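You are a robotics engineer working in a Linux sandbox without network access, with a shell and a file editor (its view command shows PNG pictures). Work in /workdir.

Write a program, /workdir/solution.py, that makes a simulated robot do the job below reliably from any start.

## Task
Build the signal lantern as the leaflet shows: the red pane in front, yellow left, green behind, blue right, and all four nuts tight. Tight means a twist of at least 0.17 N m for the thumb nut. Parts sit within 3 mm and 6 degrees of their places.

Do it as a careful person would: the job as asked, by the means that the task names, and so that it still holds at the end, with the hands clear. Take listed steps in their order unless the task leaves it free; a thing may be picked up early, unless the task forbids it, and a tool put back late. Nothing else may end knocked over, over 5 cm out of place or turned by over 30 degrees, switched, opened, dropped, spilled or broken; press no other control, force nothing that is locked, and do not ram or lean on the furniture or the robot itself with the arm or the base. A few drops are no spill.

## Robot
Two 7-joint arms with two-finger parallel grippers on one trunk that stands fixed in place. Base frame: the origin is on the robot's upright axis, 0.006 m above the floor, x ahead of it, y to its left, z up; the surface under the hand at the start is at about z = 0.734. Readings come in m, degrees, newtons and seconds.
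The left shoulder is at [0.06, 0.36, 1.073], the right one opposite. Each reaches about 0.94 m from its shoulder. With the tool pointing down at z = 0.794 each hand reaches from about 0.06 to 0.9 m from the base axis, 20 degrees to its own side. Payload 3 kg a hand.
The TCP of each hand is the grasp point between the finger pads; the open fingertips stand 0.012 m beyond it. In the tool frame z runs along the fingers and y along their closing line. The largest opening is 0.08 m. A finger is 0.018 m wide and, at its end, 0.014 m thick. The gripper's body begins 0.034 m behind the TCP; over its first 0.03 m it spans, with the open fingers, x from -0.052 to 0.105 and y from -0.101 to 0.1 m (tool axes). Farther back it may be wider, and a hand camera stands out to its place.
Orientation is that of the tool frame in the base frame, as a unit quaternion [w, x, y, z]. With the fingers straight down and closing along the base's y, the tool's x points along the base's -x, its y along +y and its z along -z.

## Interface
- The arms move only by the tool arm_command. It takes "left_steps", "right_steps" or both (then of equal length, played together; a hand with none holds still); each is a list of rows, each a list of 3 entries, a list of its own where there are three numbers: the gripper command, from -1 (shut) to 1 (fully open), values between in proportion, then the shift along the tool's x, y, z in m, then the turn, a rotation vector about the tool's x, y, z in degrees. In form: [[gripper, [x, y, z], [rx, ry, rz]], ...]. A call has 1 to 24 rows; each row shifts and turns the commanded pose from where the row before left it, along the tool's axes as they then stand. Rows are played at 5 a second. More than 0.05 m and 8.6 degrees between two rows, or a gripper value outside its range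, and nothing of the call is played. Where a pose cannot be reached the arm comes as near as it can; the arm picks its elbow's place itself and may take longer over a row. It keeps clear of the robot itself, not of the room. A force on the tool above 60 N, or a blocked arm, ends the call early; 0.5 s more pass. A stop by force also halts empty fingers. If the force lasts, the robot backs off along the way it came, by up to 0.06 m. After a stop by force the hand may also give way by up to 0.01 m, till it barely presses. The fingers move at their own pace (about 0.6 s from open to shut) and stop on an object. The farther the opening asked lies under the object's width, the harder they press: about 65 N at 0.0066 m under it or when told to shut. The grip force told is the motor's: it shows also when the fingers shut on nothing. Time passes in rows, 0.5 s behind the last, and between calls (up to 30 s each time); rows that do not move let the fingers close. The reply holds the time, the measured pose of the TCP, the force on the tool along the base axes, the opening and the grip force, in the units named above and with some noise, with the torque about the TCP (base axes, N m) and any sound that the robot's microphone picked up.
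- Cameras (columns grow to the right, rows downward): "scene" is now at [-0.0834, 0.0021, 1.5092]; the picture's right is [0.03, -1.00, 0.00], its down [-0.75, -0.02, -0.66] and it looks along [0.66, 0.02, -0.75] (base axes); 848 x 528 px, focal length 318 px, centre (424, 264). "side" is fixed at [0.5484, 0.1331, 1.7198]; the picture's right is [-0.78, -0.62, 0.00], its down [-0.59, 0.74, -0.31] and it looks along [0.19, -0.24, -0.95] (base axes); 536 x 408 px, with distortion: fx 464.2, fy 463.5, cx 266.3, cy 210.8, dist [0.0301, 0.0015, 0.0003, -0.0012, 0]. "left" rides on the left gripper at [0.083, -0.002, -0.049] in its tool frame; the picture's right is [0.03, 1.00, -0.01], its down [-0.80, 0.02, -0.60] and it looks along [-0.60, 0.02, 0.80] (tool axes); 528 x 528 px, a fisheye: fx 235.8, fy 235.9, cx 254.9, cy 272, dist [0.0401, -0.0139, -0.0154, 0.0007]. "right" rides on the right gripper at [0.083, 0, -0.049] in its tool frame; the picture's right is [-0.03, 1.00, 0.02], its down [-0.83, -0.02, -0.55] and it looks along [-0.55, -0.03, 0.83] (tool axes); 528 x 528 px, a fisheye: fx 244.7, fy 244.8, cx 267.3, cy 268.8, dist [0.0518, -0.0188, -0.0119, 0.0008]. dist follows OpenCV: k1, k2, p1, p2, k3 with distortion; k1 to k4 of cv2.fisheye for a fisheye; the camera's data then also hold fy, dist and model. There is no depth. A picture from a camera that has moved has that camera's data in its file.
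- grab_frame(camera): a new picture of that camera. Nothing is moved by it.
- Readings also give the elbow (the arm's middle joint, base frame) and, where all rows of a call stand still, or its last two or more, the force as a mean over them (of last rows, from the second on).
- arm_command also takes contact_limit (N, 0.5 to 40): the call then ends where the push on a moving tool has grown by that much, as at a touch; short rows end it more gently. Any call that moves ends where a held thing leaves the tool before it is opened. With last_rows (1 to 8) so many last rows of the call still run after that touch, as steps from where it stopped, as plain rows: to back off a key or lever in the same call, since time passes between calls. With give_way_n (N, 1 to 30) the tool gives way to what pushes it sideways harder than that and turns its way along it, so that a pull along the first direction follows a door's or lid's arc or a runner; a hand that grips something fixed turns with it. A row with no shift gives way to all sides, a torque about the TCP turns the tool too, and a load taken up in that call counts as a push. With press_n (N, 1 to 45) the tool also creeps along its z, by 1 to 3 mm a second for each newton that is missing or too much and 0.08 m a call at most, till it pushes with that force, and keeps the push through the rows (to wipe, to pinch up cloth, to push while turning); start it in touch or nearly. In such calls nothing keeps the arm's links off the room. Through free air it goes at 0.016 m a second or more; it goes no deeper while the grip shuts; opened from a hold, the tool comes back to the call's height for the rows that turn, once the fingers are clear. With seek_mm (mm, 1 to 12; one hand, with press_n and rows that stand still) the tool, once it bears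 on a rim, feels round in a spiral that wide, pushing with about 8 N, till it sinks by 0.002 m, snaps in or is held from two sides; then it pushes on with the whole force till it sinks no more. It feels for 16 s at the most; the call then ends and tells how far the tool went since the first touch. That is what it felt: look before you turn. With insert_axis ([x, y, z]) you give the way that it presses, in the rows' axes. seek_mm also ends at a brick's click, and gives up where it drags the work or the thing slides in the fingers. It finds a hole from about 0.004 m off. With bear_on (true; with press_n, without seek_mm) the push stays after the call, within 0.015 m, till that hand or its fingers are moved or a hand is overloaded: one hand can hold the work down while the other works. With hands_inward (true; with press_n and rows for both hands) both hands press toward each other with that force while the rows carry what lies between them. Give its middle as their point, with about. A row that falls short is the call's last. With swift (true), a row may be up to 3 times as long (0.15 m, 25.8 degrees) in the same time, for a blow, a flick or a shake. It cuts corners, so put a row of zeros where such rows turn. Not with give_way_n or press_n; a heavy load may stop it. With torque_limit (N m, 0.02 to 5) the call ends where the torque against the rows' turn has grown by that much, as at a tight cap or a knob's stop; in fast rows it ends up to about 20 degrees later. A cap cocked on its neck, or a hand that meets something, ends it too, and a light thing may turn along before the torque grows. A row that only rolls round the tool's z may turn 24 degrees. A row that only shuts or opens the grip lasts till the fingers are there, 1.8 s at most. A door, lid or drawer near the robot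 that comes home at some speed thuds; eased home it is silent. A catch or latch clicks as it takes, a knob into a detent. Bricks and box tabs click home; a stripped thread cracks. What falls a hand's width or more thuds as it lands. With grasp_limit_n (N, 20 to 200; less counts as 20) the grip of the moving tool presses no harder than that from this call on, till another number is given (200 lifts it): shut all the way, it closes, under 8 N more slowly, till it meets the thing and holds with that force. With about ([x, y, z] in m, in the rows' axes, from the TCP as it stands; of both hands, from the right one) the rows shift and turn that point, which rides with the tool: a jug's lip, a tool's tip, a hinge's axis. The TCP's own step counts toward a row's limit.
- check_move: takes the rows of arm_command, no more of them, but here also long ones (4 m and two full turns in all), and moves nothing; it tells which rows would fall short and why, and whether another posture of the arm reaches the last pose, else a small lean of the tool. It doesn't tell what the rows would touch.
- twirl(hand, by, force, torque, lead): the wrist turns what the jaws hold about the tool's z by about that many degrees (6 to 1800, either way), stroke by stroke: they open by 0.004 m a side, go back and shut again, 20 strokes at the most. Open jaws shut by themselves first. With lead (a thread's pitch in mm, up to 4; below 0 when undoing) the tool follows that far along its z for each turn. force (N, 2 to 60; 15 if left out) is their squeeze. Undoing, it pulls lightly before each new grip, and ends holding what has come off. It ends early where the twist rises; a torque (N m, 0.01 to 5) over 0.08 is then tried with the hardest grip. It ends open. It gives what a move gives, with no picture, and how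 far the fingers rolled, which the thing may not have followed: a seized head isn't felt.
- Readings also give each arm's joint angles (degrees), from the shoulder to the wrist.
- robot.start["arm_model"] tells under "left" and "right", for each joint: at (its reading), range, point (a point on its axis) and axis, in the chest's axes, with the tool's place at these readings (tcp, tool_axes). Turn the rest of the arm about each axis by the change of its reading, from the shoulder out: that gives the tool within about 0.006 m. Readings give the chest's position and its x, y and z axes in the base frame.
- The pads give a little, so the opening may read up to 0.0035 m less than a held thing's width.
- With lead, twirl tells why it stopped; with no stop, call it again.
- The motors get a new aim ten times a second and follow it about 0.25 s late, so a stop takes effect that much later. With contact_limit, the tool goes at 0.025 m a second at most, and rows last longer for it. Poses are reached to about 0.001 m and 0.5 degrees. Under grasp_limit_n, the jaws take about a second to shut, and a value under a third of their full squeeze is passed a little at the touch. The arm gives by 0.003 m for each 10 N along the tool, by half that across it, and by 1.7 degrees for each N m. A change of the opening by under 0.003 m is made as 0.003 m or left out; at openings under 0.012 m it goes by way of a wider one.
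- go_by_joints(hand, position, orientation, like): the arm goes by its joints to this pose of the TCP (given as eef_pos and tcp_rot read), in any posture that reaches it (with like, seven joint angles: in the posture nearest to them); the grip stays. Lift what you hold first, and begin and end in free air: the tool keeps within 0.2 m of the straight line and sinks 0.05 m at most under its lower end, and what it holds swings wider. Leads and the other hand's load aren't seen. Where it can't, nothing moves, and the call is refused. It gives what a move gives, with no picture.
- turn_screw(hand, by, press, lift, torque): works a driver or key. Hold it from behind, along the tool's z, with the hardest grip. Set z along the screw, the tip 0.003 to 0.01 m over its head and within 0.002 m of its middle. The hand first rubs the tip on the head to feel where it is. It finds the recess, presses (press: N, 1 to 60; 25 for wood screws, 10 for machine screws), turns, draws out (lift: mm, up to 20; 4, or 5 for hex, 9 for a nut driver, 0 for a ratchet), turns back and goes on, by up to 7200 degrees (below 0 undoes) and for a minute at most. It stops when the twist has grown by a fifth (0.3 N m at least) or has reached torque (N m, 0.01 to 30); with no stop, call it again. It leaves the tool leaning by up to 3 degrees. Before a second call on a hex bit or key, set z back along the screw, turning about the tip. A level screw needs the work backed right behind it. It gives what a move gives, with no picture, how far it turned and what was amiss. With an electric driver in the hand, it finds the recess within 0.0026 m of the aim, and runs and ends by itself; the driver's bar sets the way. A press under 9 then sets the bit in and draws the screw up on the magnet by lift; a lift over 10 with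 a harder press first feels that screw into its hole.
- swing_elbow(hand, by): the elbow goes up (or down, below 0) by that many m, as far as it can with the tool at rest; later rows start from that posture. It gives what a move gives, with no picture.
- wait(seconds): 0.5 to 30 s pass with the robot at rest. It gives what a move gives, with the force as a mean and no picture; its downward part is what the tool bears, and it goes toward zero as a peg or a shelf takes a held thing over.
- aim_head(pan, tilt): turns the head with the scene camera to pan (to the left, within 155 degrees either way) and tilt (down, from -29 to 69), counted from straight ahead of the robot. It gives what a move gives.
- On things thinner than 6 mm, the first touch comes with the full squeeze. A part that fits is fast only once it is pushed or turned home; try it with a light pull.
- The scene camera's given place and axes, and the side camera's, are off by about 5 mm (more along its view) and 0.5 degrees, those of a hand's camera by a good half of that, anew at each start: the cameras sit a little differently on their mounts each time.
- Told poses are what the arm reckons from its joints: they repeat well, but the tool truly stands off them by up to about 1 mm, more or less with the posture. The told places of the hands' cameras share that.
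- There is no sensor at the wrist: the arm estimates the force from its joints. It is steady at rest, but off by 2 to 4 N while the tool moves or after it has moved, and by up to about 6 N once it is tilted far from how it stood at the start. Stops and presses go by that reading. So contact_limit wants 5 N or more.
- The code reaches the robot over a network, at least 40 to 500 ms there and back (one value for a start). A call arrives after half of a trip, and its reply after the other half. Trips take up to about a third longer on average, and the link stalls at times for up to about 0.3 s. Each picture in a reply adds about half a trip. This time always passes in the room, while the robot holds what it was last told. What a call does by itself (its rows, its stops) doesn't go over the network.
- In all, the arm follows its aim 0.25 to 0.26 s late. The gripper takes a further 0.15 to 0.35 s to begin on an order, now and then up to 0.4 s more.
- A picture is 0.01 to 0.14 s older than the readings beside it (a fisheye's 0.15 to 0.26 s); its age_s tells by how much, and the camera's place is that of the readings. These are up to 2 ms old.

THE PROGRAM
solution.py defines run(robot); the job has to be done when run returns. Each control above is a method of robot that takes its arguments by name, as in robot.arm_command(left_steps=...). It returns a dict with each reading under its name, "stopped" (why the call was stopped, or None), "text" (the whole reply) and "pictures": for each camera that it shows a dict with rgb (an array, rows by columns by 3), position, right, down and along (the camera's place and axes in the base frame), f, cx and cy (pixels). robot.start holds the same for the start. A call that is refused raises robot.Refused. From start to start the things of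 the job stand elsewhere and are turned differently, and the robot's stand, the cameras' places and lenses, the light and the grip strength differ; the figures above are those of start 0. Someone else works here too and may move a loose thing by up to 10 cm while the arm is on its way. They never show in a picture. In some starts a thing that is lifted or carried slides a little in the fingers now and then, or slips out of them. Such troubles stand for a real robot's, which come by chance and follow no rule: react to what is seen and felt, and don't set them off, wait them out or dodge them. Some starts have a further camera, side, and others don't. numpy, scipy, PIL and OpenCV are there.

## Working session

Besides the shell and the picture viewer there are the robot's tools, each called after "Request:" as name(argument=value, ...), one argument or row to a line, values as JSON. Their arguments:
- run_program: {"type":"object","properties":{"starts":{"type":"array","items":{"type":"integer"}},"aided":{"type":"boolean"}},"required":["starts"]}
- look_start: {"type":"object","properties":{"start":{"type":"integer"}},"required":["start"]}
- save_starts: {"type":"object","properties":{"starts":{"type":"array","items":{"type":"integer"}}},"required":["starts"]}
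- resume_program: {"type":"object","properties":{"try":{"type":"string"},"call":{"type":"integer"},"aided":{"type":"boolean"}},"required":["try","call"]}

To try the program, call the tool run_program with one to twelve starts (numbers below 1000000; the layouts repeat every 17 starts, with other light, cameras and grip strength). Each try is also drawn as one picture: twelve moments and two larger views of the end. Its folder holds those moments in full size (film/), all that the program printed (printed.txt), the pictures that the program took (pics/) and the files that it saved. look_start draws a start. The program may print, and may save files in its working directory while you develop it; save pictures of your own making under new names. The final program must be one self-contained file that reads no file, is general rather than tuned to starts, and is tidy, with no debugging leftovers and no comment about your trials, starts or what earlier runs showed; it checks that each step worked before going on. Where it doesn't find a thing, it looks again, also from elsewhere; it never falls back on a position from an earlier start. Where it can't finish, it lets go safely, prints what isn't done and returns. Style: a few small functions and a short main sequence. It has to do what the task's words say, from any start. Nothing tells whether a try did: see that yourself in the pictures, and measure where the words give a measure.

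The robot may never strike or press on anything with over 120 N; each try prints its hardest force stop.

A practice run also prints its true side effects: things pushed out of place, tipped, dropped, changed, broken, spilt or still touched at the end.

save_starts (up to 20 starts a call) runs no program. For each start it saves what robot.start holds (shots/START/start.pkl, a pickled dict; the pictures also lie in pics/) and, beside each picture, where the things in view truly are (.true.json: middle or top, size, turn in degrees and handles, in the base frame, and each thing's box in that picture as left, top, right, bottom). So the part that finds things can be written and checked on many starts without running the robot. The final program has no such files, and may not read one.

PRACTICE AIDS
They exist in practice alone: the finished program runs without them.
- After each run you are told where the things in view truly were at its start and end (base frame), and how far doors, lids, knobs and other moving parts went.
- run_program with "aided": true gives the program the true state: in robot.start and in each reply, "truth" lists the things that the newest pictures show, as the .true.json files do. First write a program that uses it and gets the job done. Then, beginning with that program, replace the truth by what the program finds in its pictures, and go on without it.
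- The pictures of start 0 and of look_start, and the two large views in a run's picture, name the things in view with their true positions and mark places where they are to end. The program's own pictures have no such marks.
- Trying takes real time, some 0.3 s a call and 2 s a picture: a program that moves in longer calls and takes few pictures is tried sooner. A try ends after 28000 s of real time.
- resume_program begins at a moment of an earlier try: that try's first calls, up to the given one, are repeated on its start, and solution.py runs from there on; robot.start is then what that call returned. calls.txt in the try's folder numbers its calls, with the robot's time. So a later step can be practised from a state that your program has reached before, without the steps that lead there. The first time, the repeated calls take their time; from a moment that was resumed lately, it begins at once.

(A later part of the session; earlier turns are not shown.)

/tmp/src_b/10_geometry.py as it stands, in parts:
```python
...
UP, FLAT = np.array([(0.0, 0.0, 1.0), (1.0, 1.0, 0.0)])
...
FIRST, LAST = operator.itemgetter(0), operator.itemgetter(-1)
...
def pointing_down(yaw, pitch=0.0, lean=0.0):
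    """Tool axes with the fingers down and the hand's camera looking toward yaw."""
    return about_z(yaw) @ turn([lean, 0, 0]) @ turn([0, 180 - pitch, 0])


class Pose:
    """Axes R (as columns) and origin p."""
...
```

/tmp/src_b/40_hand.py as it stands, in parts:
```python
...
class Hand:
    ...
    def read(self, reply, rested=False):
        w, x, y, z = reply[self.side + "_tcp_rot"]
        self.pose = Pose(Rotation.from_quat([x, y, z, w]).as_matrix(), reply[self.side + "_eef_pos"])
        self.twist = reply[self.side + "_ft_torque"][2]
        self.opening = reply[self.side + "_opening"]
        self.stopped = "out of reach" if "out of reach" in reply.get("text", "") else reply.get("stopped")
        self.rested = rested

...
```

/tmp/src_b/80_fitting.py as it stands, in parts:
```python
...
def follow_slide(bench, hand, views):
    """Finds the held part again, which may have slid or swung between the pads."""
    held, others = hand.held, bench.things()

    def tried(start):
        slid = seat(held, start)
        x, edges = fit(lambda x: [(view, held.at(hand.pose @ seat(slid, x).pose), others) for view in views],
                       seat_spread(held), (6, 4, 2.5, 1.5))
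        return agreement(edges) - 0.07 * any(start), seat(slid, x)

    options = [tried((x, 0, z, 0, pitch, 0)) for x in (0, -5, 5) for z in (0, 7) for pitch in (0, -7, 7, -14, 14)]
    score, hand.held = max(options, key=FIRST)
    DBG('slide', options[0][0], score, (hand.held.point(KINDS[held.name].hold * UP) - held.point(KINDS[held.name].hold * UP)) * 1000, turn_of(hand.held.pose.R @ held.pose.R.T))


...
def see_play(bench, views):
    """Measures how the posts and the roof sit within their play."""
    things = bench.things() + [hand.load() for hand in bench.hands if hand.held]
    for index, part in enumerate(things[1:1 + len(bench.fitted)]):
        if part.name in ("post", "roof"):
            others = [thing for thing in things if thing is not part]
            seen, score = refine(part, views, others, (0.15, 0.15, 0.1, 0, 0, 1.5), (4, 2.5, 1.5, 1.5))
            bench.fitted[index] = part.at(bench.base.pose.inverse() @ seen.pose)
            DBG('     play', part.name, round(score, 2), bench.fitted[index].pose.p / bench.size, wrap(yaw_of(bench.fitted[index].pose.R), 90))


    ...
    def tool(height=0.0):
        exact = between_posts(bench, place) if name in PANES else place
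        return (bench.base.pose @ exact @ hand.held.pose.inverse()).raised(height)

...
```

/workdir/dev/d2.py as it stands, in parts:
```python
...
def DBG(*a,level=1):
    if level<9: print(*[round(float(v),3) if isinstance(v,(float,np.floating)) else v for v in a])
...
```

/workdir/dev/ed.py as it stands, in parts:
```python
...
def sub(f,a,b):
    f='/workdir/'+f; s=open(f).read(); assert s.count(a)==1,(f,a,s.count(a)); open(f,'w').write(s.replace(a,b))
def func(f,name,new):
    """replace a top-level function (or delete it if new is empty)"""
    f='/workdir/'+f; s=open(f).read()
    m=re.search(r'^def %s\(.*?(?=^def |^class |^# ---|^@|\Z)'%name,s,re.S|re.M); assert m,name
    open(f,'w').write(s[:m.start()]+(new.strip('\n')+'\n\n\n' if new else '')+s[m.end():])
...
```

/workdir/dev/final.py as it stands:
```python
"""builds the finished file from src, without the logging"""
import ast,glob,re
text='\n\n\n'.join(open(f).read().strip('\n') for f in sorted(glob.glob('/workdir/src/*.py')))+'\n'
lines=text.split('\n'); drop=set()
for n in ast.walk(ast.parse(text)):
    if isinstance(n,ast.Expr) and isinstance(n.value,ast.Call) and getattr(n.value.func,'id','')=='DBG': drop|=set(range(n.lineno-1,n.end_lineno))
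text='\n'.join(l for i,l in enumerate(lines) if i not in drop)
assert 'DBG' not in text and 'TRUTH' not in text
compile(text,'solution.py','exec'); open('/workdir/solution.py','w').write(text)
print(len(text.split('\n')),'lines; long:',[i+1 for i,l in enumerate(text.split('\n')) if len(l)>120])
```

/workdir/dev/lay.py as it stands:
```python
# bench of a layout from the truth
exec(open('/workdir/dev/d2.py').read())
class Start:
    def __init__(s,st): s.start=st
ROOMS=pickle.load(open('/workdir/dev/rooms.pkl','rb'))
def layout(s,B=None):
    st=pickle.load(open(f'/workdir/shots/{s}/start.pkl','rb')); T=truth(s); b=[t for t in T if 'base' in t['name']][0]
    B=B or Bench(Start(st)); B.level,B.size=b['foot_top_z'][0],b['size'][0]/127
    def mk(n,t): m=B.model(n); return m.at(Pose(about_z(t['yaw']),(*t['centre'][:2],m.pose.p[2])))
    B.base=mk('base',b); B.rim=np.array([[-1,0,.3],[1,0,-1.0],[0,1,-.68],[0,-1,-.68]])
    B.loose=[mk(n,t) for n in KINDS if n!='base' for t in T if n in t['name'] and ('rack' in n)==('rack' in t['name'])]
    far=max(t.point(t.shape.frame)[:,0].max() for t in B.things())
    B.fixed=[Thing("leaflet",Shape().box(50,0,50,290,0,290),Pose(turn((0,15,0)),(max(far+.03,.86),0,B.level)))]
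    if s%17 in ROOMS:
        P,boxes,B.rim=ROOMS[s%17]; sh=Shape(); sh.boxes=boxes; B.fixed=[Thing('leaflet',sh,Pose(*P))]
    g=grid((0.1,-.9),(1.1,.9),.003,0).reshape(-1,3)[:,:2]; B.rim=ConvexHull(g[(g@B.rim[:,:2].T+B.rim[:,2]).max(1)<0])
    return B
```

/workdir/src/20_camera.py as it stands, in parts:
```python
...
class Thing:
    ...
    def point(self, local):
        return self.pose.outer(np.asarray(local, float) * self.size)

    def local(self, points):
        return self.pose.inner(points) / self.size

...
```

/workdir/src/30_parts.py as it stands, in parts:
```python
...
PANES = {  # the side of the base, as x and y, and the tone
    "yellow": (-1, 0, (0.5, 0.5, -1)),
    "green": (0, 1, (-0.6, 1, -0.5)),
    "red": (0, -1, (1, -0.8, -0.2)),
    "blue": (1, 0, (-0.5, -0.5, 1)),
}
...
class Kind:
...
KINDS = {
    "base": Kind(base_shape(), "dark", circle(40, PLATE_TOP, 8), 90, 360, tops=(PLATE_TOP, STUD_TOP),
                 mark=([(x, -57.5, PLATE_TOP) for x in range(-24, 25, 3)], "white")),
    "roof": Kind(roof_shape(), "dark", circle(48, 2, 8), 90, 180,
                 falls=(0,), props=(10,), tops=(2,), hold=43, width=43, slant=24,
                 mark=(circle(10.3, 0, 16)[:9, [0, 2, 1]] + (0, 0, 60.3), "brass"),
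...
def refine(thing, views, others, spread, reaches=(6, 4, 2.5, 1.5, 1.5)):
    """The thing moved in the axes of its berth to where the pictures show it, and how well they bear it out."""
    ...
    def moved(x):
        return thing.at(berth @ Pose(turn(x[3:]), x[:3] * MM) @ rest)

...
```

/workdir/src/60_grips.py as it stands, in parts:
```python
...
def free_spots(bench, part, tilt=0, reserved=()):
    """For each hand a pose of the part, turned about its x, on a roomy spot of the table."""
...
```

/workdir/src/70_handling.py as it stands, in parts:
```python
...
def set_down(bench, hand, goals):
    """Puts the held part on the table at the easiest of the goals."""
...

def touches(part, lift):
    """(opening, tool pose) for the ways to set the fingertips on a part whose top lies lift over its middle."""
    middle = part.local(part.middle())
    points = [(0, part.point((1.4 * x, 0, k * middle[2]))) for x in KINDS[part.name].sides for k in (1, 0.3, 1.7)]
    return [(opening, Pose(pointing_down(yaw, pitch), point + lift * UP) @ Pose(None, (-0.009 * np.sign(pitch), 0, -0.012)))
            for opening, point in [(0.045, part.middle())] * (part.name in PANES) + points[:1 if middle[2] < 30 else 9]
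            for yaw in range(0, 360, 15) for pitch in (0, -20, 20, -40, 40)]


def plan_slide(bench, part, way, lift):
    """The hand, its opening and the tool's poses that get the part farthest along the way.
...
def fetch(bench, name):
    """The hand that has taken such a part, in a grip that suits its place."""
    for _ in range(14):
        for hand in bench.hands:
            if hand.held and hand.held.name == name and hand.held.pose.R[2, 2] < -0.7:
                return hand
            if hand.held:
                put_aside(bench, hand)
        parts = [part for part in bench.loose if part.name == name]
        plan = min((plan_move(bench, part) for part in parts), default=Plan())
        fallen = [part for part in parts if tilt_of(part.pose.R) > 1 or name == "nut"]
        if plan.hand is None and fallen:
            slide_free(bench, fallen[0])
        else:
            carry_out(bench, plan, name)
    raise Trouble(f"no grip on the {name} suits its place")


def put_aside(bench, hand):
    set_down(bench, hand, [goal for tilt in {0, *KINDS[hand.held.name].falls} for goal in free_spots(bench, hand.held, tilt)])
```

```bash
cd /workdir && cat dev/fake.py | head -80; cat dev/dbg.py; cat dev/ed.py
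```

```text
# kinematic dry run of the planning on all layouts
exec(open('/workdir/dev/lay.py').read())
LOG=[]
def DBG(*a,level=1):
    if a[0]=='take': LOG.append('%s/%s%s%s%s'%(a[1][:2],a[2][0],'' if abs(a[4])<1 else '%.0f'%a[4],'L%.0f'%a[7] if a[7]>1 else '','X' if a[8] else ''))
    if a[0]=='draw': LOG.append('DRAW%s %.1f %.3f %s'%a[1:])
    if a[0] in('set down',): LOG.append('SET')
    if a[0]=='site': LOG.append('site(%.2f,%.2f)'%tuple(a[1][:2]))
    if a[0]=='tighten': LOG.append('T%s%d'%(a[1][0],a[2]-a[3]))
    if a[0]=='TROUBLE': LOG.append(str(a[1])); raise KeyError(a[1])
class Fake:
    class Refused(Exception): pass
    def __init__(s,st): s.start=st; s.P={k:Pose(rot_of(st[k+'_tcp_rot']),st[k+'_eef_pos']) for k in('left','right')}; s.w={'left':.08,'right':.08}; s.hard=False; s.turned=0; s.t=0; s.n=0; s.B=None
    def reply(s,stopped=None):
        r={'stopped':stopped}
        for k,P in s.P.items():
            q=Rotation.from_matrix(P.R).as_quat(); r.update({k+'_tcp_rot':[q[3],*q[:3]],k+'_eef_pos':P.p,k+'_ft_torque':[0,0,.5*s.hard*(s.w[k]<.025)],k+'_opening':s.w[k]})
        return r
    def check_move(s,**kw): assert len(list(kw.values())[0])<=24; s.checks=getattr(s,'checks',0)+1; return {'text':'ok'}
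    def wait(s,seconds): return s.reply()
    def arm_command(s,**kw):
        k='left' if 'left_steps' in kw else 'right'; rows=kw[k+'_steps']; assert 0<len(rows)<=24; s.n+=1; s.t+=.8
        h=s.B.hands[k=='right']; o=s.B.other(h)
        for g,d,r in rows:
            assert norm(np.array(d))<=.05 and (norm(np.array(r))<=8.6 or (not any(d) and not any(r[:2]) and abs(r[2])<=24)) and -1<=g<=1,(g,d,r)
            s.P[k]=s.P[k]@Pose(turn(r),d); s.w[k]=max((g+1)*.04,open_width(h.held,0) if h.held else 0); s.t+=max(.2,norm(np.array(d))/.025*('contact_limit' in kw))
            if norm(np.array(d))>.012 or (norm(np.array(r))>4 and s.P[k].p[2]>s.B.level+.16):
                body=h.body(s.P[k],s.w[k]); T=s.B.things()+[o.body(o.pose,o.opening)]
                for t in T:
                    if t.distance(s.P[k].p[None])[0]<.2:
                        g1=body.gap([t]); g2=h.held.at(s.P[k]@h.held.pose).gap([t]) if h.held else 1
                        if min(g1,g2)<(.02 if t.name=='hand' else .006): LOG.append('NEAR:%s %.0f/%.0f'%(t.name,g1*1000,g2*1000))
        if 'grasp_limit_n' in kw: s.hard=kw['grasp_limit_n']==200
        if 'torque_limit' in kw:
            s.turned+=sum(r[2][2] for r in rows)
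            if s.turned>2100: s.turned=0; return s.reply('torque')
        return s.reply()
grips_it=lambda h,p:True; sight=lambda b,h:[]; see_play=lambda b,v:None; spot=lambda b,p,*a:p; is_fitted=lambda *a:True; find_lantern=lambda *a:None
Bench.look=lambda b,h:None
def lower(hand,home): hand.feel(hand.aim.raised(home-hand.aim.p[2]),.02)
_take=take
def take(b,plan):
    if plan.effort>4: LOG.append('(%.1f)'%plan.effort)
    return _take(b,plan)
for s in map(int,sys.argv[1:]):
    st=pickle.load(open(f'shots/{s}/start.pkl','rb')); T=truth(s); b=[t for t in T if 'base' in t['name']][0]; R=Fake(st); LOG.clear(); t0=time.time()
    def survey(B,attempt):
        R.B=layout(s,B)
    Bench.survey=survey
    try: run(R)
    except KeyError: pass
    print(s,' '.join(LOG),'| %.0fs sim, %d calls, %.0fs cpu %d checks'%(R.t,R.n,time.time()-t0,getattr(R,'checks',0)),flush=True)
import pickle, time
np.set_printoptions(precision=3, suppress=True, linewidth=220)
_LOG = open('log.txt', 'w')
_STATE = {'n': 0, 'views': [], 'calls': 0, 'bench': None, 'robot': None, 'snaps': {}}
def DBG(*a, level=1):
    if level < 9:
        print('[%d]' % _STATE['calls'], *[round(float(v), 4) if isinstance(v, (float, np.floating)) else (np.array(v) if isinstance(v, list) else v) for v in a], file=_LOG, flush=True)
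class _Spy:
    def __init__(s, robot): s._r = robot; s.start = robot.start; s.Refused = robot.Refused
    def __getattr__(s, name):
        f = getattr(s._r, name)
        def call(**kw):
            _STATE['calls'] += 1
            r = f(**kw)
            if name == 'grab_frame':
                _STATE['pic'] = r
                _STATE['truth'] = (r.get('truth') or []) + (_STATE.get('truth', []) if _STATE.get('last') == _STATE['calls'] - 1 else []); _STATE['last'] = _STATE['calls']
            elif name == 'check_move':
                if 'fall short' in r['text']: DBG('   . check', r['text'][r['text'].find('('):][:90])
            elif name != 'wait':
                side = kw.get('hand') or ('left' if 'left_steps' in kw else 'right')
                opts = {k: v for k, v in kw.items() if not k.endswith('steps')}
                extra = [l for l in r['text'].split('\n') if not l.startswith(('t:', 'left_', 'right_', 'chest', 'head pan', 'left joints', 'right joints'))]
                if opts or extra or r['stopped']:
                    DBG('   .', name, side, opts, 'p', np.array(r[side + '_eef_pos']) * 1000, 'F', r[side + '_ft_force'], 'T', r[side + '_ft_torque'], 'w', r[side + '_opening'], r[side + '_grip_force'], ' | '.join(extra).replace('the force on the tool changed by as much as was asked; the commanded pose now lies on the row\'s line, as far along as the tool got', 'TOUCH'))
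            return r
        return call
_look = Hand.look
def _spy_look(self):
    v = _look(self); r = _STATE['pic']; b = _STATE['bench']
    P = lambda p: (p.R, p.p)
    rec = dict(pic=r['pictures'][self.side], side=self.side, tool=P(self.pose), opening=self.opening, error=P(self.camera_error), truth=r.get('truth'),
               held=self.held and (self.held.name, P(self.held.pose)), call=_STATE['calls'])
    if b is not None:
        rec.update(level=b.level, size=b.size, base=b.base and P(b.base.pose), loose=[(t.name, P(t.pose)) for t in b.loose], fixed=[(P(t.pose), t.shape.boxes) for t in b.fixed], rim=b.rim and b.rim.points[b.rim.vertices],
                   fitted=[(t.name, P(t.pose)) for t in b.fitted], hands=[dict(error=P(h.camera_error), camera=h.camera, width=h.width, aim=P(h.aim), held=h.held and (h.held.name, P(h.held.pose))) for h in b.hands])
    rec['pic'] = {k: x for k, x in rec['pic'].items() if k != 'rgb'}
    rec['png'] = cv2.imencode('.png', r['pictures'][self.side]['rgb'])[1]
    pickle.dump(rec, open('v%04d.pkl' % _STATE['calls'], 'wb'))
    return v
Hand.look = _spy_look
_init = Bench.__init__
def _spy_init(self, robot):
    _init(self, robot if isinstance(robot, _Spy) else _Spy(robot)); _STATE['bench'] = self
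Bench.__init__ = _spy_init
def TRUTH(thing):
    T = _STATE.get('truth') or []
    c = thing.point((0, 0, {'base': 64, 'roof': 36.15, 'candle': 26.45, 'post': 50.5, 'nut': 7.15}.get(thing.name, 49.5)))
    T = sorted([t for t in T if thing.name in t['name'] and 'rack' not in t['name']], key=lambda t: norm(c - t['centre']))
    return 'vs truth %s yaw %.1f/%s tilt %.1f/%s' % (((c - T[0]['centre']) * 1000).round(1), yaw_of(thing.pose.R), T[0]['yaw'], tilt_of(thing.pose.R), T[0]['tilt']) if T else ''
import re
def sub(f,a,b):
    f='/workdir/'+f; s=open(f).read(); assert s.count(a)==1,(f,a,s.count(a)); open(f,'w').write(s.replace(a,b))
def func(f,name,new):
    """replace a top-level function (or delete it if new is empty)"""
    f='/workdir/'+f; s=open(f).read()
    m=re.search(r'^def %s\(.*?(?=^def |^class |^# ---|^@|\Z)'%name,s,re.S|re.M); assert m,name
    open(f,'w').write(s[:m.start()]+(new.strip('\n')+'\n\n\n' if new else '')+s[m.end():])
def meth(f,name,new):
    f='/workdir/'+f; s=open(f).read()
    m=re.search(r'^    def %s\(.*?\n(?=\n    def |\n    @|\n\n|\n?\Z)'%name,s,re.S|re.M); assert m,name
    open(f,'w').write(s[:m.start()]+(new.strip('\n')+'\n' if new else '')+s[m.end()+(0 if new else 1):])
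```

```bash
cd /workdir && cat > /tmp/e1.py <<'EOF'
exec(open('/workdir/dev/ed.py').read())
func('src/70_handling.py','touches','''
def touches(part, lift):
    """(opening, tool pose) for the ways to set the fingertips on a part whose top lies lift over its middle."""
    middle = part.local(part.middle())
    points = [(0, part.point((1.4 * x, 0, k * middle[2]))) for x in KINDS[part.name].sides for k in (1, 0.3, 1.7)]
    points = [(0.045, part.middle())] * (part.name in PANES) + points[:1 if middle[2] < 30 else 9]
    tools = [Pose(pointing_down(yaw, pitch), lift * UP) @ Pose(None, (-0.009 * np.sign(pitch), 0, -0.012))
             for yaw in range(0, 360, 15) for pitch in (0, -20, 20, -40, 40)]
    return [(opening, tool.moved(point)) for opening, point in points for tool in tools]
''')
func('src/70_handling.py','put_aside','''
def put_aside(bench, hand):
    tilts = {0, *KINDS[hand.held.name].falls}
    set_down(bench, hand, [goal for tilt in tilts for goal in free_spots(bench, hand.held, tilt)])
''')
sub('src/80_fitting.py','''    score, hand.held = max(options, key=FIRST)
    DBG('slide', options[0][0], score,''','''    hand.held = max(options, key=FIRST)[1]
    DBG('slide', options[0][0], max(options, key=FIRST)[0],''')
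sub('src/80_fitting.py','''            seen, score = refine(part, views, others, (0.15, 0.15, 0.1, 0, 0, 1.5), (4, 2.5, 1.5, 1.5))''','''            seen = refine(part, views, others, (0.15, 0.15, 0.1, 0, 0, 1.5), (4, 2.5, 1.5, 1.5))[0]''')
sub('src/80_fitting.py','''part.name, round(score, 2), bench.fitted[index]''','''part.name, bench.fitted[index]''')
EOF
python3 /tmp/e1.py && python3 dev/final.py && cat dev/lay.py | head -20 && ./mk.sh && time dev/fk.sh "0 1 2 3 4 5 6 7 8" "9 10 11 12 13 14 15 16"
```

```text
1729 lines; long: []
# bench of a layout from the truth
exec(open('/workdir/dev/d2.py').read())
class Start:
    def __init__(s,st): s.start=st
ROOMS=pickle.load(open('/workdir/dev/rooms.pkl','rb'))
def layout(s,B=None):
    st=pickle.load(open(f'/workdir/shots/{s}/start.pkl','rb')); T=truth(s); b=[t for t in T if 'base' in t['name']][0]
    B=B or Bench(Start(st)); B.level,B.size=b['foot_top_z'][0],b['size'][0]/127
    def mk(n,t): m=B.model(n); return m.at(Pose(about_z(t['yaw']),(*t['centre'][:2],m.pose.p[2])))
    B.base=mk('base',b); B.rim=np.array([[-1,0,.3],[1,0,-1.0],[0,1,-.68],[0,-1,-.68]])
    B.loose=[mk(n,t) for n in KINDS if n!='base' for t in T if n in t['name'] and ('rack' in n)==('rack' in t['name'])]
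    far=max(t.point(t.shape.frame)[:,0].max() for t in B.things())
    B.fixed=[Thing("leaflet",Shape().box(50,0,50,290,0,290),Pose(turn((0,15,0)),(max(far+.03,.86),0,B.level)))]
    if s%17 in ROOMS:
        P,boxes,B.rim=ROOMS[s%17]; sh=Shape(); sh.boxes=boxes; B.fixed=[Thing('leaflet',sh,Pose(*P))]
    g=grid((0.1,-.9),(1.1,.9),.003,0).reshape(-1,3)[:,:2]; B.rim=ConvexHull(g[(g@B.rim[:,:2].T+B.rim[:,2]).max(1)<0])
    return B
built
0 site(0.63,-0.04) DRAWright -12.0 0.068 [-0.08 -0.    0.  ] site(0.63,-0.04) ca/l po/l po/l po/l po/l ye/r gr/r re/r bl/r ro/l nu/r nu/l nu/l nu/l  39s cpu 0 checks
1 site(0.60,-0.06) DRAWright -12.0 0.130 [-0.05 -0.02  0.  ] site(0.60,-0.06) ca/l po/r po/l po/l po/l ye/r gr/r re/r bl/r ro/r nu/r nu/r nu/l nu/l Tl102  34s cpu 0 checks
2 site(0.51,0.04) ca/l po/l po/l po/l8 po/l16 ye/r gr/r re/r (4.9) bl/r16L3 ro/r nu/r nu/l nu/l nu/l  27s cpu 4 checks
3 site(0.64,-0.01) DRAWleft -12.0 0.069 [-0.04  0.02  0.  ] site(0.64,-0.01) ca/l po/l po/l po/l po/l ye/r gr/r re/r bl/r ro/r nu/l nu/l nu/l Tr102 nu/l8  23s cpu 0 checks
4 site(0.62,-0.03) DRAWleft -12.0 0.050 [-0.1  -0.03  0.  ] site(0.62,-0.03) ca/l po/l po/l po/l po/l ye/r gr/r re/r bl/r ro/l nu/r nu/r nu/l nu/l  17s cpu 0 checks
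5 site(0.46,-0.20) DRAWright -12.0 0.297 [-0.06 -0.03  0.  ] site(0.46,-0.20) ca/l po/r po/l po/l po/l ye/r gr/r re/r bl/r ro/r nu/r nu/l nu/r nu/l  30s cpu 0 checks
6 site(0.63,-0.02) ro/l SET site(0.63,-0.02) DRAWright -11.0 0.034 [-0.16 -0.02  0.  ] site(0.63,-0.02) ca/l po/l po/l po/l po/l8 ye/r (7.2) gr/r9L3 re/r bl/r ro/l nu/l nu/l nu/r nu/l  14s cpu 0 checks
7 site(0.48,0.03) ca/l po/l po/l po/l po/l ye/r (5.0) gr/r6L6 re/r bl/r ro/r nu/l nu/l nu/l nu/l8  18s cpu 0 checks
8 site(0.64,-0.01) DRAWleft -12.0 0.081 [-0.04  0.    0.  ] site(0.64,-0.01) ca/l po/l po/l po/l po/l ye/r gr/r re/r bl/r ro/l nu/l nu/l nu/l nu/l  15s cpu 0 checks
9 site(0.54,0.04) ca/l po/l po/l po/l po/l ye/r gr/r re/r bl/r ro/r nu/l nu/l nu/l nu/l  16s cpu 0 checks
10 site(0.58,0.02) ca/l po/l po/l po/l po/l ye/r (5.7) gr/r10L6 (4.7) re/r16 bl/r ro/r nu/l nu/l nu/l Tr102 nu/l  12s cpu 0 checks
11 site(0.63,0.01) DRAWleft -12.0 0.039 [-0.12 -0.02  0.  ] site(0.63,0.01) ca/l po/l po/l po/l po/l ye/r gr/r re/r bl/r ro/l nu/l nu/l nu/l nu/l8  21s cpu 0 checks
12 site(0.60,-0.07) ro/l SET site(0.60,-0.07) DRAWleft -12.0 0.030 [-0.1   0.02  0.  ] site(0.60,-0.07) (7.5) ca/r32 SET ca/r po/l po/l8 po/l24 (4.4) po/l24 ye/r gr/r re/r bl/r ro/l nu/l nu/l nu/l nu/l  28s cpu 31 checks
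13 site(0.54,-0.13) ro/l SET site(0.54,-0.13) DRAWright -11.9 0.047 [-0.23 -0.01  0.  ] site(0.54,-0.13) (5.8) ca/l16 po/l po/l po/l po/l ye/r gr/r re/r bl/r ro/l nu/l nu/l nu/l nu/l  16s cpu 0 checks
14 site(0.63,0.02) ro/l SET site(0.63,0.02) DRAWleft -12.0 0.031 [-0.13 -0.    0.  ] site(0.63,0.02) ca/l po/l po/l po/l po/l ye/r gr/r3L3 (5.9) re/r3L3 bl/r ro/l nu/r nu/l nu/l nu/l  17s cpu 0 checks
15 site(0.55,0.00) (6.2) ca/l16 po/l po/l po/l po/l ye/r gr/r re/r bl/r ro/l nu/l nu/l nu/l nu/l  30s cpu 0 checks
16 site(0.59,-0.08) ro/l SET site(0.59,-0.08) DRAWright -12.0 0.091 [-0.12 -0.    0.  ] site(0.59,-0.08) ca/l po/l po/l po/l po/l ye/r gr/r re/r bl/r ro/l nu/r nu/l nu/l nu/l  26s cpu 0 checks
real	3m37.238s
user	6m21.884s
sys	0m1.722s
```

```bash
cd /workdir && python3 dev/final.py && rm -rf /tmp/src_c && cp -r src /tmp/src_c && head -20 solution.py
```

```text
1729 lines; long: []
import copy
import dataclasses
import functools
import heapq
import itertools
import operator

import cv2
import numpy as np
from scipy import ndimage
from scipy.spatial import ConvexHull
from scipy.spatial.transform import Rotation

MM = 0.001
UP, FLAT = np.array([(0.0, 0.0, 1.0), (1.0, 1.0, 0.0)])
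CORNERS = ((1, 1), (-1, 1), (-1, -1), (1, -1))
QUARTERS = (0, 90, 180, 270)
FIRST, LAST = operator.itemgetter(0), operator.itemgetter(-1)
GAMMA = 1.6
AREA = np.array([(0.28, -0.64), (0.96, 0.6)])  # the part of the table that is searched, x and y
```

Request:
run_program(
  starts=[340,341,344,345,349,353,354,356],
)

```text
start 340: the program ran to its end; ended at 1770 s after 854 calls; force stops 0; side effects: none; picture: runs/028_start340/film.png
truly, at the start (base frame, m): lantern base middle [0.715, -0.035, 0.796], turned 87.0 degrees; lantern candle middle [0.651, 0.078, 0.76], turned 143.0 degrees; corner post middle [0.747, 0.229, 0.789], turned 95.0 degrees; corner post middle [0.752, 0.178, 0.789], turned 95.0 degrees; corner post middle [0.756, 0.127, 0.789], turned 95.0 degrees; corner post middle [0.761, 0.076, 0.789], turned -80.0 degrees; blue pane middle [0.833, -0.189, 0.788], turned 76.0 degrees; red pane middle [0.753, -0.28, 0.788], turned -104.0 degrees; green pane middle [0.779, -0.175, 0.788], turned 76.0 degrees; yellow pane middle [0.807, -0.294, 0.788], turned -104.0 degrees; lantern roof middle [0.457, -0.063, 0.769], turned -107.0 degrees; thumb nut middle [0.567, 0.112, 0.741], turned -94.0 degrees; thumb nut middle [0.633, 0.151, 0.741], turned -92.0 degrees; thumb nut middle [0.445, 0.053, 0.741], turned -103.0 degrees; thumb nut middle [0.689, 0.191, 0.741], turned -71.0 degrees; post rack middle [0.754, 0.153, 0.745], turned -85.0 degrees
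truly, at the end (base frame, m): lantern base middle [0.635, -0.041, 0.796], turned 83.0 degrees; lantern candle middle [0.635, -0.041, 0.775], turned 166.0 degrees; corner post middle [0.686, 0.0, 0.798], turned 85.0 degrees; corner post middle [0.594, 0.011, 0.798], turned 83.0 degrees; corner post middle [0.676, -0.092, 0.798], turned 83.0 degrees; corner post middle [0.583, -0.081, 0.798], turned -96.0 degrees; blue pane middle [0.64, 0.005, 0.797], turned -7.0 degrees; red pane middle [0.681, -0.046, 0.797], turned -96.0 degrees; green pane middle [0.589, -0.036, 0.797], turned 83.0 degrees; yellow pane middle [0.63, -0.087, 0.797], turned 173.0 degrees; lantern roof middle [0.636, -0.04, 0.882], turned -97.0 degrees; thumb nut middle [0.675, -0.092, 0.857], turned 138.0 degrees; thumb nut middle [0.594, 0.011, 0.857], turned 126.0 degrees; thumb nut middle [0.583, -0.081, 0.857], turned 106.0 degrees; thumb nut middle [0.686, 0.0, 0.857], turned 53.0 degrees
The lantern is built and its nuts are tight.

start 341: the program ran to its end; ended at 1818 s after 798 calls; force stops 0; side effects: none; picture: runs/028_start341/film.png
truly, at the start (base frame, m): lantern base middle [0.65, -0.043, 0.807], turned -120.0 degrees; lantern candle middle [0.777, 0.102, 0.77], turned -138.0 degrees; corner post middle [0.693, 0.243, 0.799], turned 85.0 degrees; corner post middle [0.689, 0.192, 0.799], turned 85.0 degrees; corner post middle [0.685, 0.14, 0.799], turned -100.0 degrees; corner post middle [0.681, 0.089, 0.799], turned 175.0 degrees; blue pane middle [0.741, -0.27, 0.798], turned 84.0 degrees; red pane middle [0.797, -0.276, 0.798], turned -96.0 degrees; green pane middle [0.785, -0.384, 0.798], turned -96.0 degrees; yellow pane middle [0.729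, -0.378, 0.798], turned 84.0 degrees; lantern roof middle [0.598, -0.279, 0.78], turned 64.0 degrees; thumb nut middle [0.528, 0.101, 0.752], turned -64.0 degrees; thumb nut middle [0.52, 0.189, 0.752], turned -130.0 degrees; thumb nut middle [0.504, 0.048, 0.752], turned -70.0 degrees; thumb nut middle [0.606, 0.281, 0.752], turned -63.0 degrees; post rack middle [0.687, 0.166, 0.756], turned -95.0 degrees
truly, at the end (base frame, m): lantern base middle [0.609, -0.049, 0.807], turned -123.0 degrees; lantern candle middle [0.609, -0.049, 0.785], turned -96.0 degrees; corner post middle [0.596, 0.016, 0.809], turned 56.0 degrees; corner post middle [0.544, -0.062, 0.809], turned 58.0 degrees; corner post middle [0.674, -0.035, 0.809], turned -123.0 degrees; corner post middle [0.622, -0.113, 0.809], turned 146.0 degrees; blue pane middle [0.583, -0.087, 0.808], turned 146.0 degrees; red pane middle [0.57, -0.023, 0.808], turned -124.0 degrees; green pane middle [0.648, -0.074, 0.808], turned -124.0 degrees; yellow pane middle [0.636, -0.009, 0.808], turned 146.0 degrees; lantern roof middle [0.61, -0.048, 0.893], turned 56.0 degrees; thumb nut middle [0.622, -0.113, 0.868], turned 65.0 degrees; thumb nut middle [0.595, 0.016, 0.868], turned -22.0 degrees; thumb nut middle [0.544, -0.062, 0.868], turned -23.0 degrees; thumb nut middle [0.673, -0.035, 0.868], turned -19.0 degrees
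The lantern is built and its nuts are tight.

start 344: the program ran to its end; ended at 1749 s after 884 calls; force stops 0; side effects: none; picture: runs/028_start344/film.png
truly, at the start (base frame, m): lantern base middle [0.719, 0.0, 0.811], turned 94.0 degrees; lantern candle middle [0.591, 0.09, 0.773], turned 145.0 degrees; corner post middle [0.723, 0.277, 0.803], turned 104.0 degrees; corner post middle [0.735, 0.226, 0.803], turned 104.0 degrees; corner post middle [0.748, 0.175, 0.803], turned -76.0 degrees; corner post middle [0.76, 0.124, 0.803], turned 104.0 degrees; blue pane middle [0.695, -0.182, 0.802], turned 117.0 degrees; red pane middle [0.694, -0.307, 0.802], turned -63.0 degrees; green pane middle [0.745, -0.281, 0.802], turned 117.0 degrees; yellow pane middle [0.644, -0.208, 0.802], turned -63.0 degrees; lantern roof middle [0.434, -0.113, 0.783], turned -88.0 degrees; thumb nut middle [0.591, 0.156, 0.754], turned -82.0 degrees; thumb nut middle [0.63, 0.229, 0.754], turned -61.0 degrees; thumb nut middle [0.489, 0.151, 0.754], turned -86.0 degrees; thumb nut middle [0.522, 0.217, 0.754], turned -87.0 degrees; pane rack middle [0.695, -0.244, 0.76], turned -63.0 degrees
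truly, at the end (base frame, m): lantern base middle [0.619, -0.024, 0.811], turned 88.0 degrees; lantern candle middle [0.619, -0.024, 0.789], turned 113.0 degrees; corner post middle [0.668, 0.022, 0.812], turned 89.0 degrees; corner post middle [0.573, 0.025, 0.812], turned 89.0 degrees; corner post middle [0.666, -0.073, 0.813], turned -92.0 degrees; corner post middle [0.57, -0.071, 0.813], turned 88.0 degrees; blue pane middle [0.62, 0.024, 0.812], turned -2.0 degrees; red pane middle [0.667, -0.025, 0.812], turned -91.0 degrees; green pane middle [0.572, -0.024, 0.812], turned 89.0 degrees; yellow pane middle [0.618, -0.071, 0.812], turned 178.0 degrees; lantern roof middle [0.62, -0.024, 0.898], turned -92.0 degrees; thumb nut middle [0.665, -0.073, 0.873], turned -118.0 degrees; thumb nut middle [0.573, 0.025, 0.873], turned -113.0 degrees; thumb nut middle [0.57, -0.07, 0.873], turned -127.0 degrees; thumb nut middle [0.668, 0.022, 0.873], turned -135.0 degrees
The lantern is built and its nuts are tight.

start 345: the program ran to its end; ended at 1612 s after 855 calls; force stops 0; side effects: none; picture: runs/028_start345/film.png
truly, at the start (base frame, m): lantern base middle [0.521, -0.169, 0.802], turned -41.0 degrees; lantern candle middle [0.565, -0.037, 0.765], turned -1.0 degrees; corner post middle [0.792, 0.117, 0.795], turned 168.0 degrees; corner post middle [0.778, 0.066, 0.795], turned 74.0 degrees; corner post middle [0.764, 0.016, 0.795], turned 74.0 degrees; corner post middle [0.75, -0.035, 0.795], turned -19.0 degrees; blue pane middle [0.609, -0.367, 0.794], turned -111.0 degrees; red pane middle [0.569, -0.47, 0.794], turned 69.0 degrees; green pane middle [0.663, -0.387, 0.794], turned -111.0 degrees; yellow pane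 middle [0.623, -0.491, 0.794], turned 69.0 degrees; lantern roof middle [0.749, -0.247, 0.775], turned -90.0 degrees; thumb nut middle [0.675, -0.058, 0.746], turned -120.0 degrees; thumb nut middle [0.618, 0.015, 0.746], turned -117.0 degrees; thumb nut middle [0.493, -0.048, 0.746], turned 61.0 degrees; thumb nut middle [0.652, 0.075, 0.746], turned -105.0 degrees; pane rack middle [0.616, -0.429, 0.751], turned -111.0 degrees
truly, at the end (base frame, m): lantern base middle [0.463, -0.199, 0.802], turned -41.0 degrees; lantern candle middle [0.463, -0.199, 0.78], turned -42.0 degrees; corner post middle [0.395, -0.203, 0.804], turned 138.0 degrees; corner post middle [0.459, -0.131, 0.804], turned 50.0 degrees; corner post middle [0.53, -0.195, 0.804], turned 49.0 degrees; corner post middle [0.467, -0.266, 0.804], turned -42.0 degrees; blue pane middle [0.499, -0.231, 0.803], turned -131.0 degrees; red pane middle [0.432, -0.235, 0.803], turned 139.0 degrees; green pane middle [0.495, -0.163, 0.803], turned -42.0 degrees; yellow pane middle [0.427, -0.168, 0.803], turned 48.0 degrees; lantern roof middle [0.463, -0.198, 0.89], turned -42.0 degrees; thumb nut middle [0.53, -0.194, 0.864], turned -106.0 degrees; thumb nut middle [0.458, -0.131, 0.864], turned -76.0 degrees; thumb nut middle [0.395, -0.203, 0.864], turned 41.0 degrees; thumb nut middle [0.467, -0.266, 0.864], turned -92.0 degrees; pane rack middle [0.616, -0.429, 0.751], turned -111.0 degrees
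The lantern is built and its nuts are tight.

start 349: the program ran to its end; ended at 2189 s after 1224 calls; force stops 0; side effects: none; picture: runs/028_start349/film.png
truly, at the start (base frame, m): lantern base middle [0.541, 0.041, 0.81], turned -112.0 degrees; lantern candle middle [0.732, 0.075, 0.77], turned -8.0 degrees; corner post middle [0.794, 0.342, 0.802], turned -78.0 degrees; corner post middle [0.799, 0.286, 0.802], turned -172.0 degrees; corner post middle [0.805, 0.23, 0.802], turned 96.0 degrees; corner post middle [0.81, 0.174, 0.802], turned -78.0 degrees; blue pane middle [0.803, -0.12, 0.801], turned 93.0 degrees; red pane middle [0.81, -0.238, 0.801], turned 93.0 degrees; green pane middle [0.749, -0.242, 0.801], turned 93.0 degrees; yellow pane middle [0.742, -0.123, 0.801], turned 93.0 degrees; lantern roof middle [0.611, -0.204, 0.78], turned 97.0 degrees; thumb nut middle [0.618, 0.224, 0.75], turned 40.0 degrees; thumb nut middle [0.602, 0.172, 0.75], turned -87.0 degrees; thumb nut middle [0.682, 0.279, 0.75], turned -2.0 degrees; thumb nut middle [0.573, 0.372, 0.75], turned -60.0 degrees; post rack middle [0.802, 0.258, 0.754], turned -84.0 degrees
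truly, at the end (base frame, m): lantern base middle [0.551, 0.036, 0.81], turned -124.0 degrees; lantern candle middle [0.55, 0.036, 0.786], turned -57.0 degrees; corner post middle [0.537, 0.107, 0.812], turned -124.0 degrees; corner post middle [0.622, 0.05, 0.812], turned 148.0 degrees; corner post middle [0.564, -0.035, 0.812], turned 56.0 degrees; corner post middle [0.48, 0.022, 0.812], turned -126.0 degrees; blue pane middle [0.523, -0.007, 0.811], turned 146.0 degrees; red pane middle [0.509, 0.065, 0.811], turned 56.0 degrees; green pane middle [0.593, 0.007, 0.811], turned 56.0 degrees; yellow pane middle [0.58, 0.078, 0.811], turned 146.0 degrees; lantern roof middle [0.552, 0.036, 0.904], turned 56.0 degrees; thumb nut middle [0.537, 0.107, 0.876], turned -137.0 degrees; thumb nut middle [0.602, 0.172, 0.75], turned -87.0 degrees; thumb nut middle [0.622, 0.05, 0.876], turned -107.0 degrees; thumb nut middle [0.564, -0.035, 0.876], turned 107.0 degrees
Trying again: the green is not in the right hand.
Trying again: the right hand was stopped: stopped in row 3 (right hand): the held thing left the tool; the commanded pose is now the measured one.
Trying again: the red is not in the right hand.
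Trying again: the nut is no longer where it was.
Trying again: the fingers met something beside the nut.
Trying again: the fingers met something beside the nut.
Trying again: the fingers met something beside the nut.
Trying again: the fingers met something beside the nut.
Trying again: the fingers met something beside the nut.
Trying again: the fingers met something beside the nut.
Trying again: the fingers met something beside the nut.
Not done: the fingers met something beside the nut. Still to be fitted: nut. Nuts that are not tight: 1.

start 353: the program ran to its end; ended at 1804 s after 962 calls; force stops 0; side effects: none; picture: runs/028_start353/film.png
truly, at the start (base frame, m): lantern base middle [0.773, -0.119, 0.806], turned -86.0 degrees; lantern candle middle [0.848, 0.082, 0.766], turned -170.0 degrees; corner post middle [0.732, 0.213, 0.798], turned -179.0 degrees; corner post middle [0.731, 0.156, 0.798], turned 89.0 degrees; corner post middle [0.73, 0.1, 0.798], turned 89.0 degrees; corner post middle [0.729, 0.043, 0.798], turned -85.0 degrees; blue pane middle [0.738, -0.442, 0.797], turned 80.0 degrees; red pane middle [0.697, -0.314, 0.797], turned 80.0 degrees; green pane middle [0.758, -0.324, 0.797], turned 80.0 degrees; yellow pane middle [0.677, -0.431, 0.797], turned 80.0 degrees; lantern roof middle [0.467, -0.167, 0.776], turned -165.0 degrees; thumb nut middle [0.582, 0.05, 0.745], turned -89.0 degrees; thumb nut middle [0.488, 0.017, 0.745], turned -113.0 degrees; thumb nut middle [0.483, 0.109, 0.745], turned -75.0 degrees; thumb nut middle [0.58, 0.198, 0.745], turned -130.0 degrees; post rack middle [0.73, 0.128, 0.75], turned -91.0 degrees
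truly, at the end (base frame, m): lantern base middle [0.623, -0.058, 0.806], turned -84.0 degrees; lantern candle middle [0.623, -0.058, 0.782], turned -56.0 degrees; corner post middle [0.669, -0.001, 0.808], turned -174.0 degrees; corner post middle [0.577, -0.114, 0.808], turned 95.0 degrees; corner post middle [0.566, -0.011, 0.808], turned 96.0 degrees; corner post middle [0.679, -0.103, 0.808], turned -83.0 degrees; blue pane middle [0.627, -0.109, 0.807], turned 6.0 degrees; red pane middle [0.572, -0.061, 0.807], turned 96.0 degrees; green pane middle [0.674, -0.052, 0.807], turned 96.0 degrees; yellow pane middle [0.618, -0.007, 0.807], turned 6.0 degrees; lantern roof middle [0.623, -0.058, 0.9], turned -84.0 degrees; thumb nut middle [0.679, -0.103, 0.873], turned -153.0 degrees; thumb nut middle [0.566, -0.012, 0.873], turned -169.0 degrees; thumb nut middle [0.577, -0.114, 0.873], turned -171.0 degrees; thumb nut middle [0.668, -0.001, 0.873], turned 153.0 degrees
Trying again: the candle is no longer where it was.
Trying again: the green is not seen in its place.
The lantern is built and its nuts are tight.

start 354: the program ran to its end; ended at 2207 s after 1030 calls; force stops 0; side effects: none; picture: runs/028_start354/film.png
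truly, at the start (base frame, m): lantern base middle [0.763, 0.022, 0.815], turned 4.0 degrees; lantern candle middle [0.648, 0.364, 0.776], turned 43.0 degrees; corner post middle [0.789, 0.371, 0.807], turned 83.0 degrees; corner post middle [0.787, 0.317, 0.807], turned -99.0 degrees; corner post middle [0.784, 0.262, 0.807], turned 87.0 degrees; corner post middle [0.782, 0.207, 0.807], turned 87.0 degrees; blue pane middle [0.807, -0.24, 0.806], turned -72.0 degrees; red pane middle [0.864, -0.222, 0.806], turned 108.0 degrees; green pane middle [0.828, -0.112, 0.806], turned 108.0 degrees; yellow pane middle [0.771, -0.131, 0.806], turned -72.0 degrees; lantern roof middle [0.58, 0.084, 0.786], turned -68.0 degrees; thumb nut middle [0.56, 0.209, 0.756], turned -88.0 degrees; thumb nut middle [0.642, 0.262, 0.756], turned -67.0 degrees; thumb nut middle [0.503, 0.276, 0.756], turned -88.0 degrees; thumb nut middle [0.553, 0.293, 0.756], turned -62.0 degrees; pane rack middle [0.817, -0.176, 0.761], turned -72.0 degrees
truly, at the end (base frame, m): lantern base middle [0.621, 0.03, 0.815], turned 4.0 degrees; lantern candle middle [0.622, 0.031, 0.792], turned 2.0 degrees; corner post middle [0.667, 0.084, 0.817], turned 4.0 degrees; corner post middle [0.568, 0.077, 0.817], turned -86.0 degrees; corner post middle [0.674, -0.016, 0.817], turned 94.0 degrees; corner post middle [0.575, -0.023, 0.817], turned 94.0 degrees; blue pane middle [0.671, 0.032, 0.816], turned -86.0 degrees; red pane middle [0.623, -0.02, 0.816], turned 4.0 degrees; green pane middle [0.617, 0.081, 0.816], turned 4.0 degrees; yellow pane middle [0.572, 0.028, 0.816], turned -86.0 degrees; lantern roof middle [0.622, 0.03, 0.906], turned -87.0 degrees; thumb nut middle [0.674, -0.016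, 0.879], turned -47.0 degrees; thumb nut middle [0.575, -0.023, 0.879], turned -47.0 degrees; thumb nut middle [0.668, 0.083, 0.879], turned -47.0 degrees; thumb nut middle [0.568, 0.077, 0.879], turned 2.0 degrees
Trying again: the roof is no longer where it was.
Trying again: the left hand was stopped: stopped in row 4 (left hand): the held thing left the tool; the commanded pose is now the measured one.
The lantern is built and its nuts are tight.

start 356: the program ran to its end; ended at 2061 s after 1069 calls; force stops 0; side effects: none; picture: runs/028_start356/film.png
truly, at the start (base frame, m): lantern base middle [0.71, -0.076, 0.807], turned -178.0 degrees; lantern candle middle [0.494, -0.235, 0.768], turned 103.0 degrees; corner post middle [0.717, 0.23, 0.799], turned 93.0 degrees; corner post middle [0.72, 0.176, 0.799], turned 93.0 degrees; corner post middle [0.723, 0.121, 0.799], turned 93.0 degrees; corner post middle [0.726, 0.066, 0.799], turned 93.0 degrees; blue pane middle [0.787, -0.38, 0.798], turned -72.0 degrees; red pane middle [0.751, -0.27, 0.798], turned -72.0 degrees; green pane middle [0.729, -0.398, 0.798], turned -72.0 degrees; yellow pane middle [0.694, -0.288, 0.798], turned -72.0 degrees; lantern roof middle [0.469, -0.053, 0.778], turned -58.0 degrees; thumb nut middle [0.519, 0.117, 0.748], turned 103.0 degrees; thumb nut middle [0.606, 0.134, 0.748], turned -132.0 degrees; thumb nut middle [0.625, 0.081, 0.748], turned -66.0 degrees; thumb nut middle [0.577, 0.09, 0.748], turned -72.0 degrees; post rack middle [0.721, 0.148, 0.752], turned -87.0 degrees
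truly, at the end (base frame, m): lantern base middle [0.593, -0.08, 0.807], turned -179.0 degrees; lantern candle middle [0.594, -0.08, 0.784], turned 103.0 degrees; corner post middle [0.642, -0.029, 0.809], turned 90.0 degrees; corner post middle [0.542, -0.03, 0.809], turned 91.0 degrees; corner post middle [0.643, -0.13, 0.809], turned 90.0 degrees; corner post middle [0.543, -0.131, 0.809], turned 89.0 degrees; blue pane middle [0.543, -0.08, 0.808], turned -89.0 degrees; red pane middle [0.593, -0.029, 0.808], turned -179.0 degrees; green pane middle [0.594, -0.13, 0.808], turned -179.0 degrees; yellow pane middle [0.643, -0.078, 0.808], turned -89.0 degrees; lantern roof middle [0.594, -0.08, 0.899], turned 1.0 degrees; thumb nut middle [0.642, -0.03, 0.872], turned -179.0 degrees; thumb nut middle [0.643, -0.13, 0.872], turned -33.0 degrees; thumb nut middle [0.543, -0.131, 0.872], turned -71.0 degrees; thumb nut middle [0.542, -0.031, 0.872], turned 49.0 degrees
Trying again: the left hand was stopped: stopped in row 4 (left hand): the held thing left the tool; the commanded pose is now the measured one.
The lantern is built and its nuts are tight.
```

View /workdir/runs/028_start349/film.png

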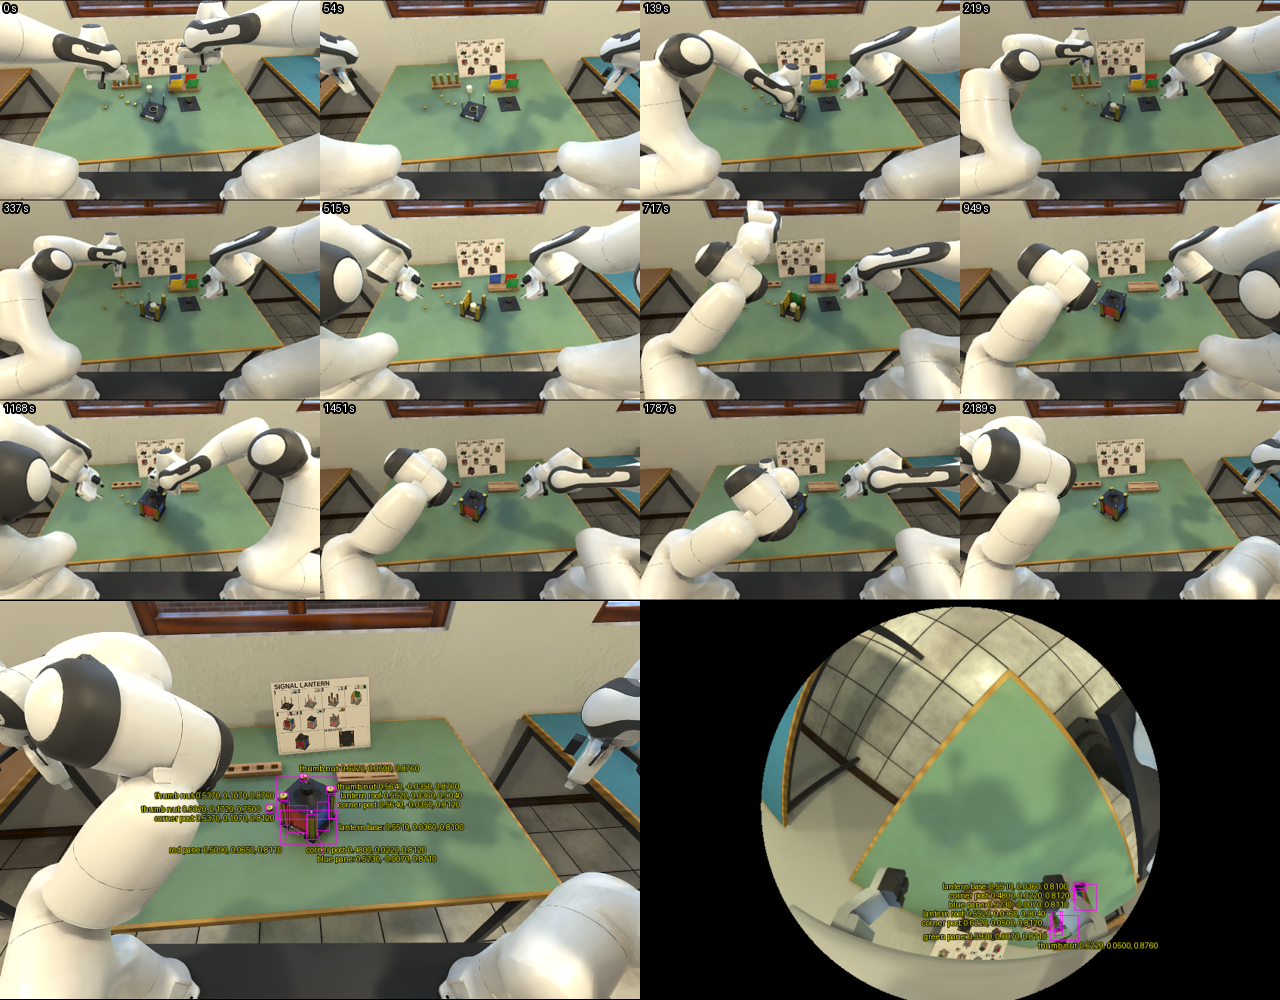

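```bash
cd /workdir && ls runs/028_start349 && ls runs/028_start349/pics | tail -5 && ls runs/028_start349/pics | wc -l && sed -n 940,1010p runs/028_start349/calls.txt | cut -c1-250
```

```text
calls.txt
film
film.png
pics
printed.txt
solution.py
992_left.png
996_right.json
996_right.png
999_right.json
999_right.png
468
940 1688.4 s wait
941 1688.5 s grab_frame
942 1692.0 s arm_command
943 1693.1 s wait
944 1693.2 s grab_frame
945 1696.3 s arm_command
946 1699.7 s arm_command
947 1700.8 s wait
948 1700.9 s grab_frame
949 1704.4 s arm_command
950 1705.5 s wait
951 1705.6 s grab_frame
952 1710.5 s arm_command
953 1711.6 s wait
954 1711.7 s grab_frame
955 1713.5 s arm_command
956 1714.5 s arm_command
957 1715.7 s arm_command
958 1716.9 s arm_command
959 1718.2 s arm_command
960 1719.4 s arm_command
961 1720.6 s arm_command
962 1722.2 s arm_command
963 1723.6 s arm_command
964 1729.0 s arm_command
965 1734.0 s arm_command
966 1735.0 s arm_command
967 1736.7 s arm_command
968 1738.1 s arm_command
969 1741.5 s arm_command
970 1742.6 s wait
971 1742.7 s grab_frame
972 1744.8 s arm_command
973 1745.9 s wait
974 1746.0 s grab_frame
975 1749.5 s arm_command
976 1753.0 s arm_command
977 1754.1 s wait
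978 1754.2 s grab_frame
979 1756.3 s arm_command
980 1757.4 s wait
981 1757.5 s grab_frame
982 1760.6 s arm_command
983 1761.7 s wait
984 1761.8 s grab_frame
985 1765.3 s arm_command
986 1766.4 s wait
987 1766.5 s grab_frame
988 1769.7 s arm_command
989 1773.1 s arm_command
990 1774.2 s wait
991 1774.3 s grab_frame
992 1777.8 s arm_command
993 1778.9 s wait
994 1779.0 s grab_frame
995 1784.0 s arm_command
996 1785.1 s wait
997 1785.2 s grab_frame
998 1787.0 s arm_command
999 1788.0 s arm_command
1000 1789.2 s arm_command
1001 1790.8 s arm_command
1002 1792.2 s arm_command
1003 1797.6 s arm_command
1004 1802.4 s arm_command
1005 1803.4 s arm_command
1006 1805.0 s arm_command
1007 1806.5 s arm_command
1008 1810.9 s arm_command
1009 1812.0 s wait
1010 1812.1 s grab_frame
```

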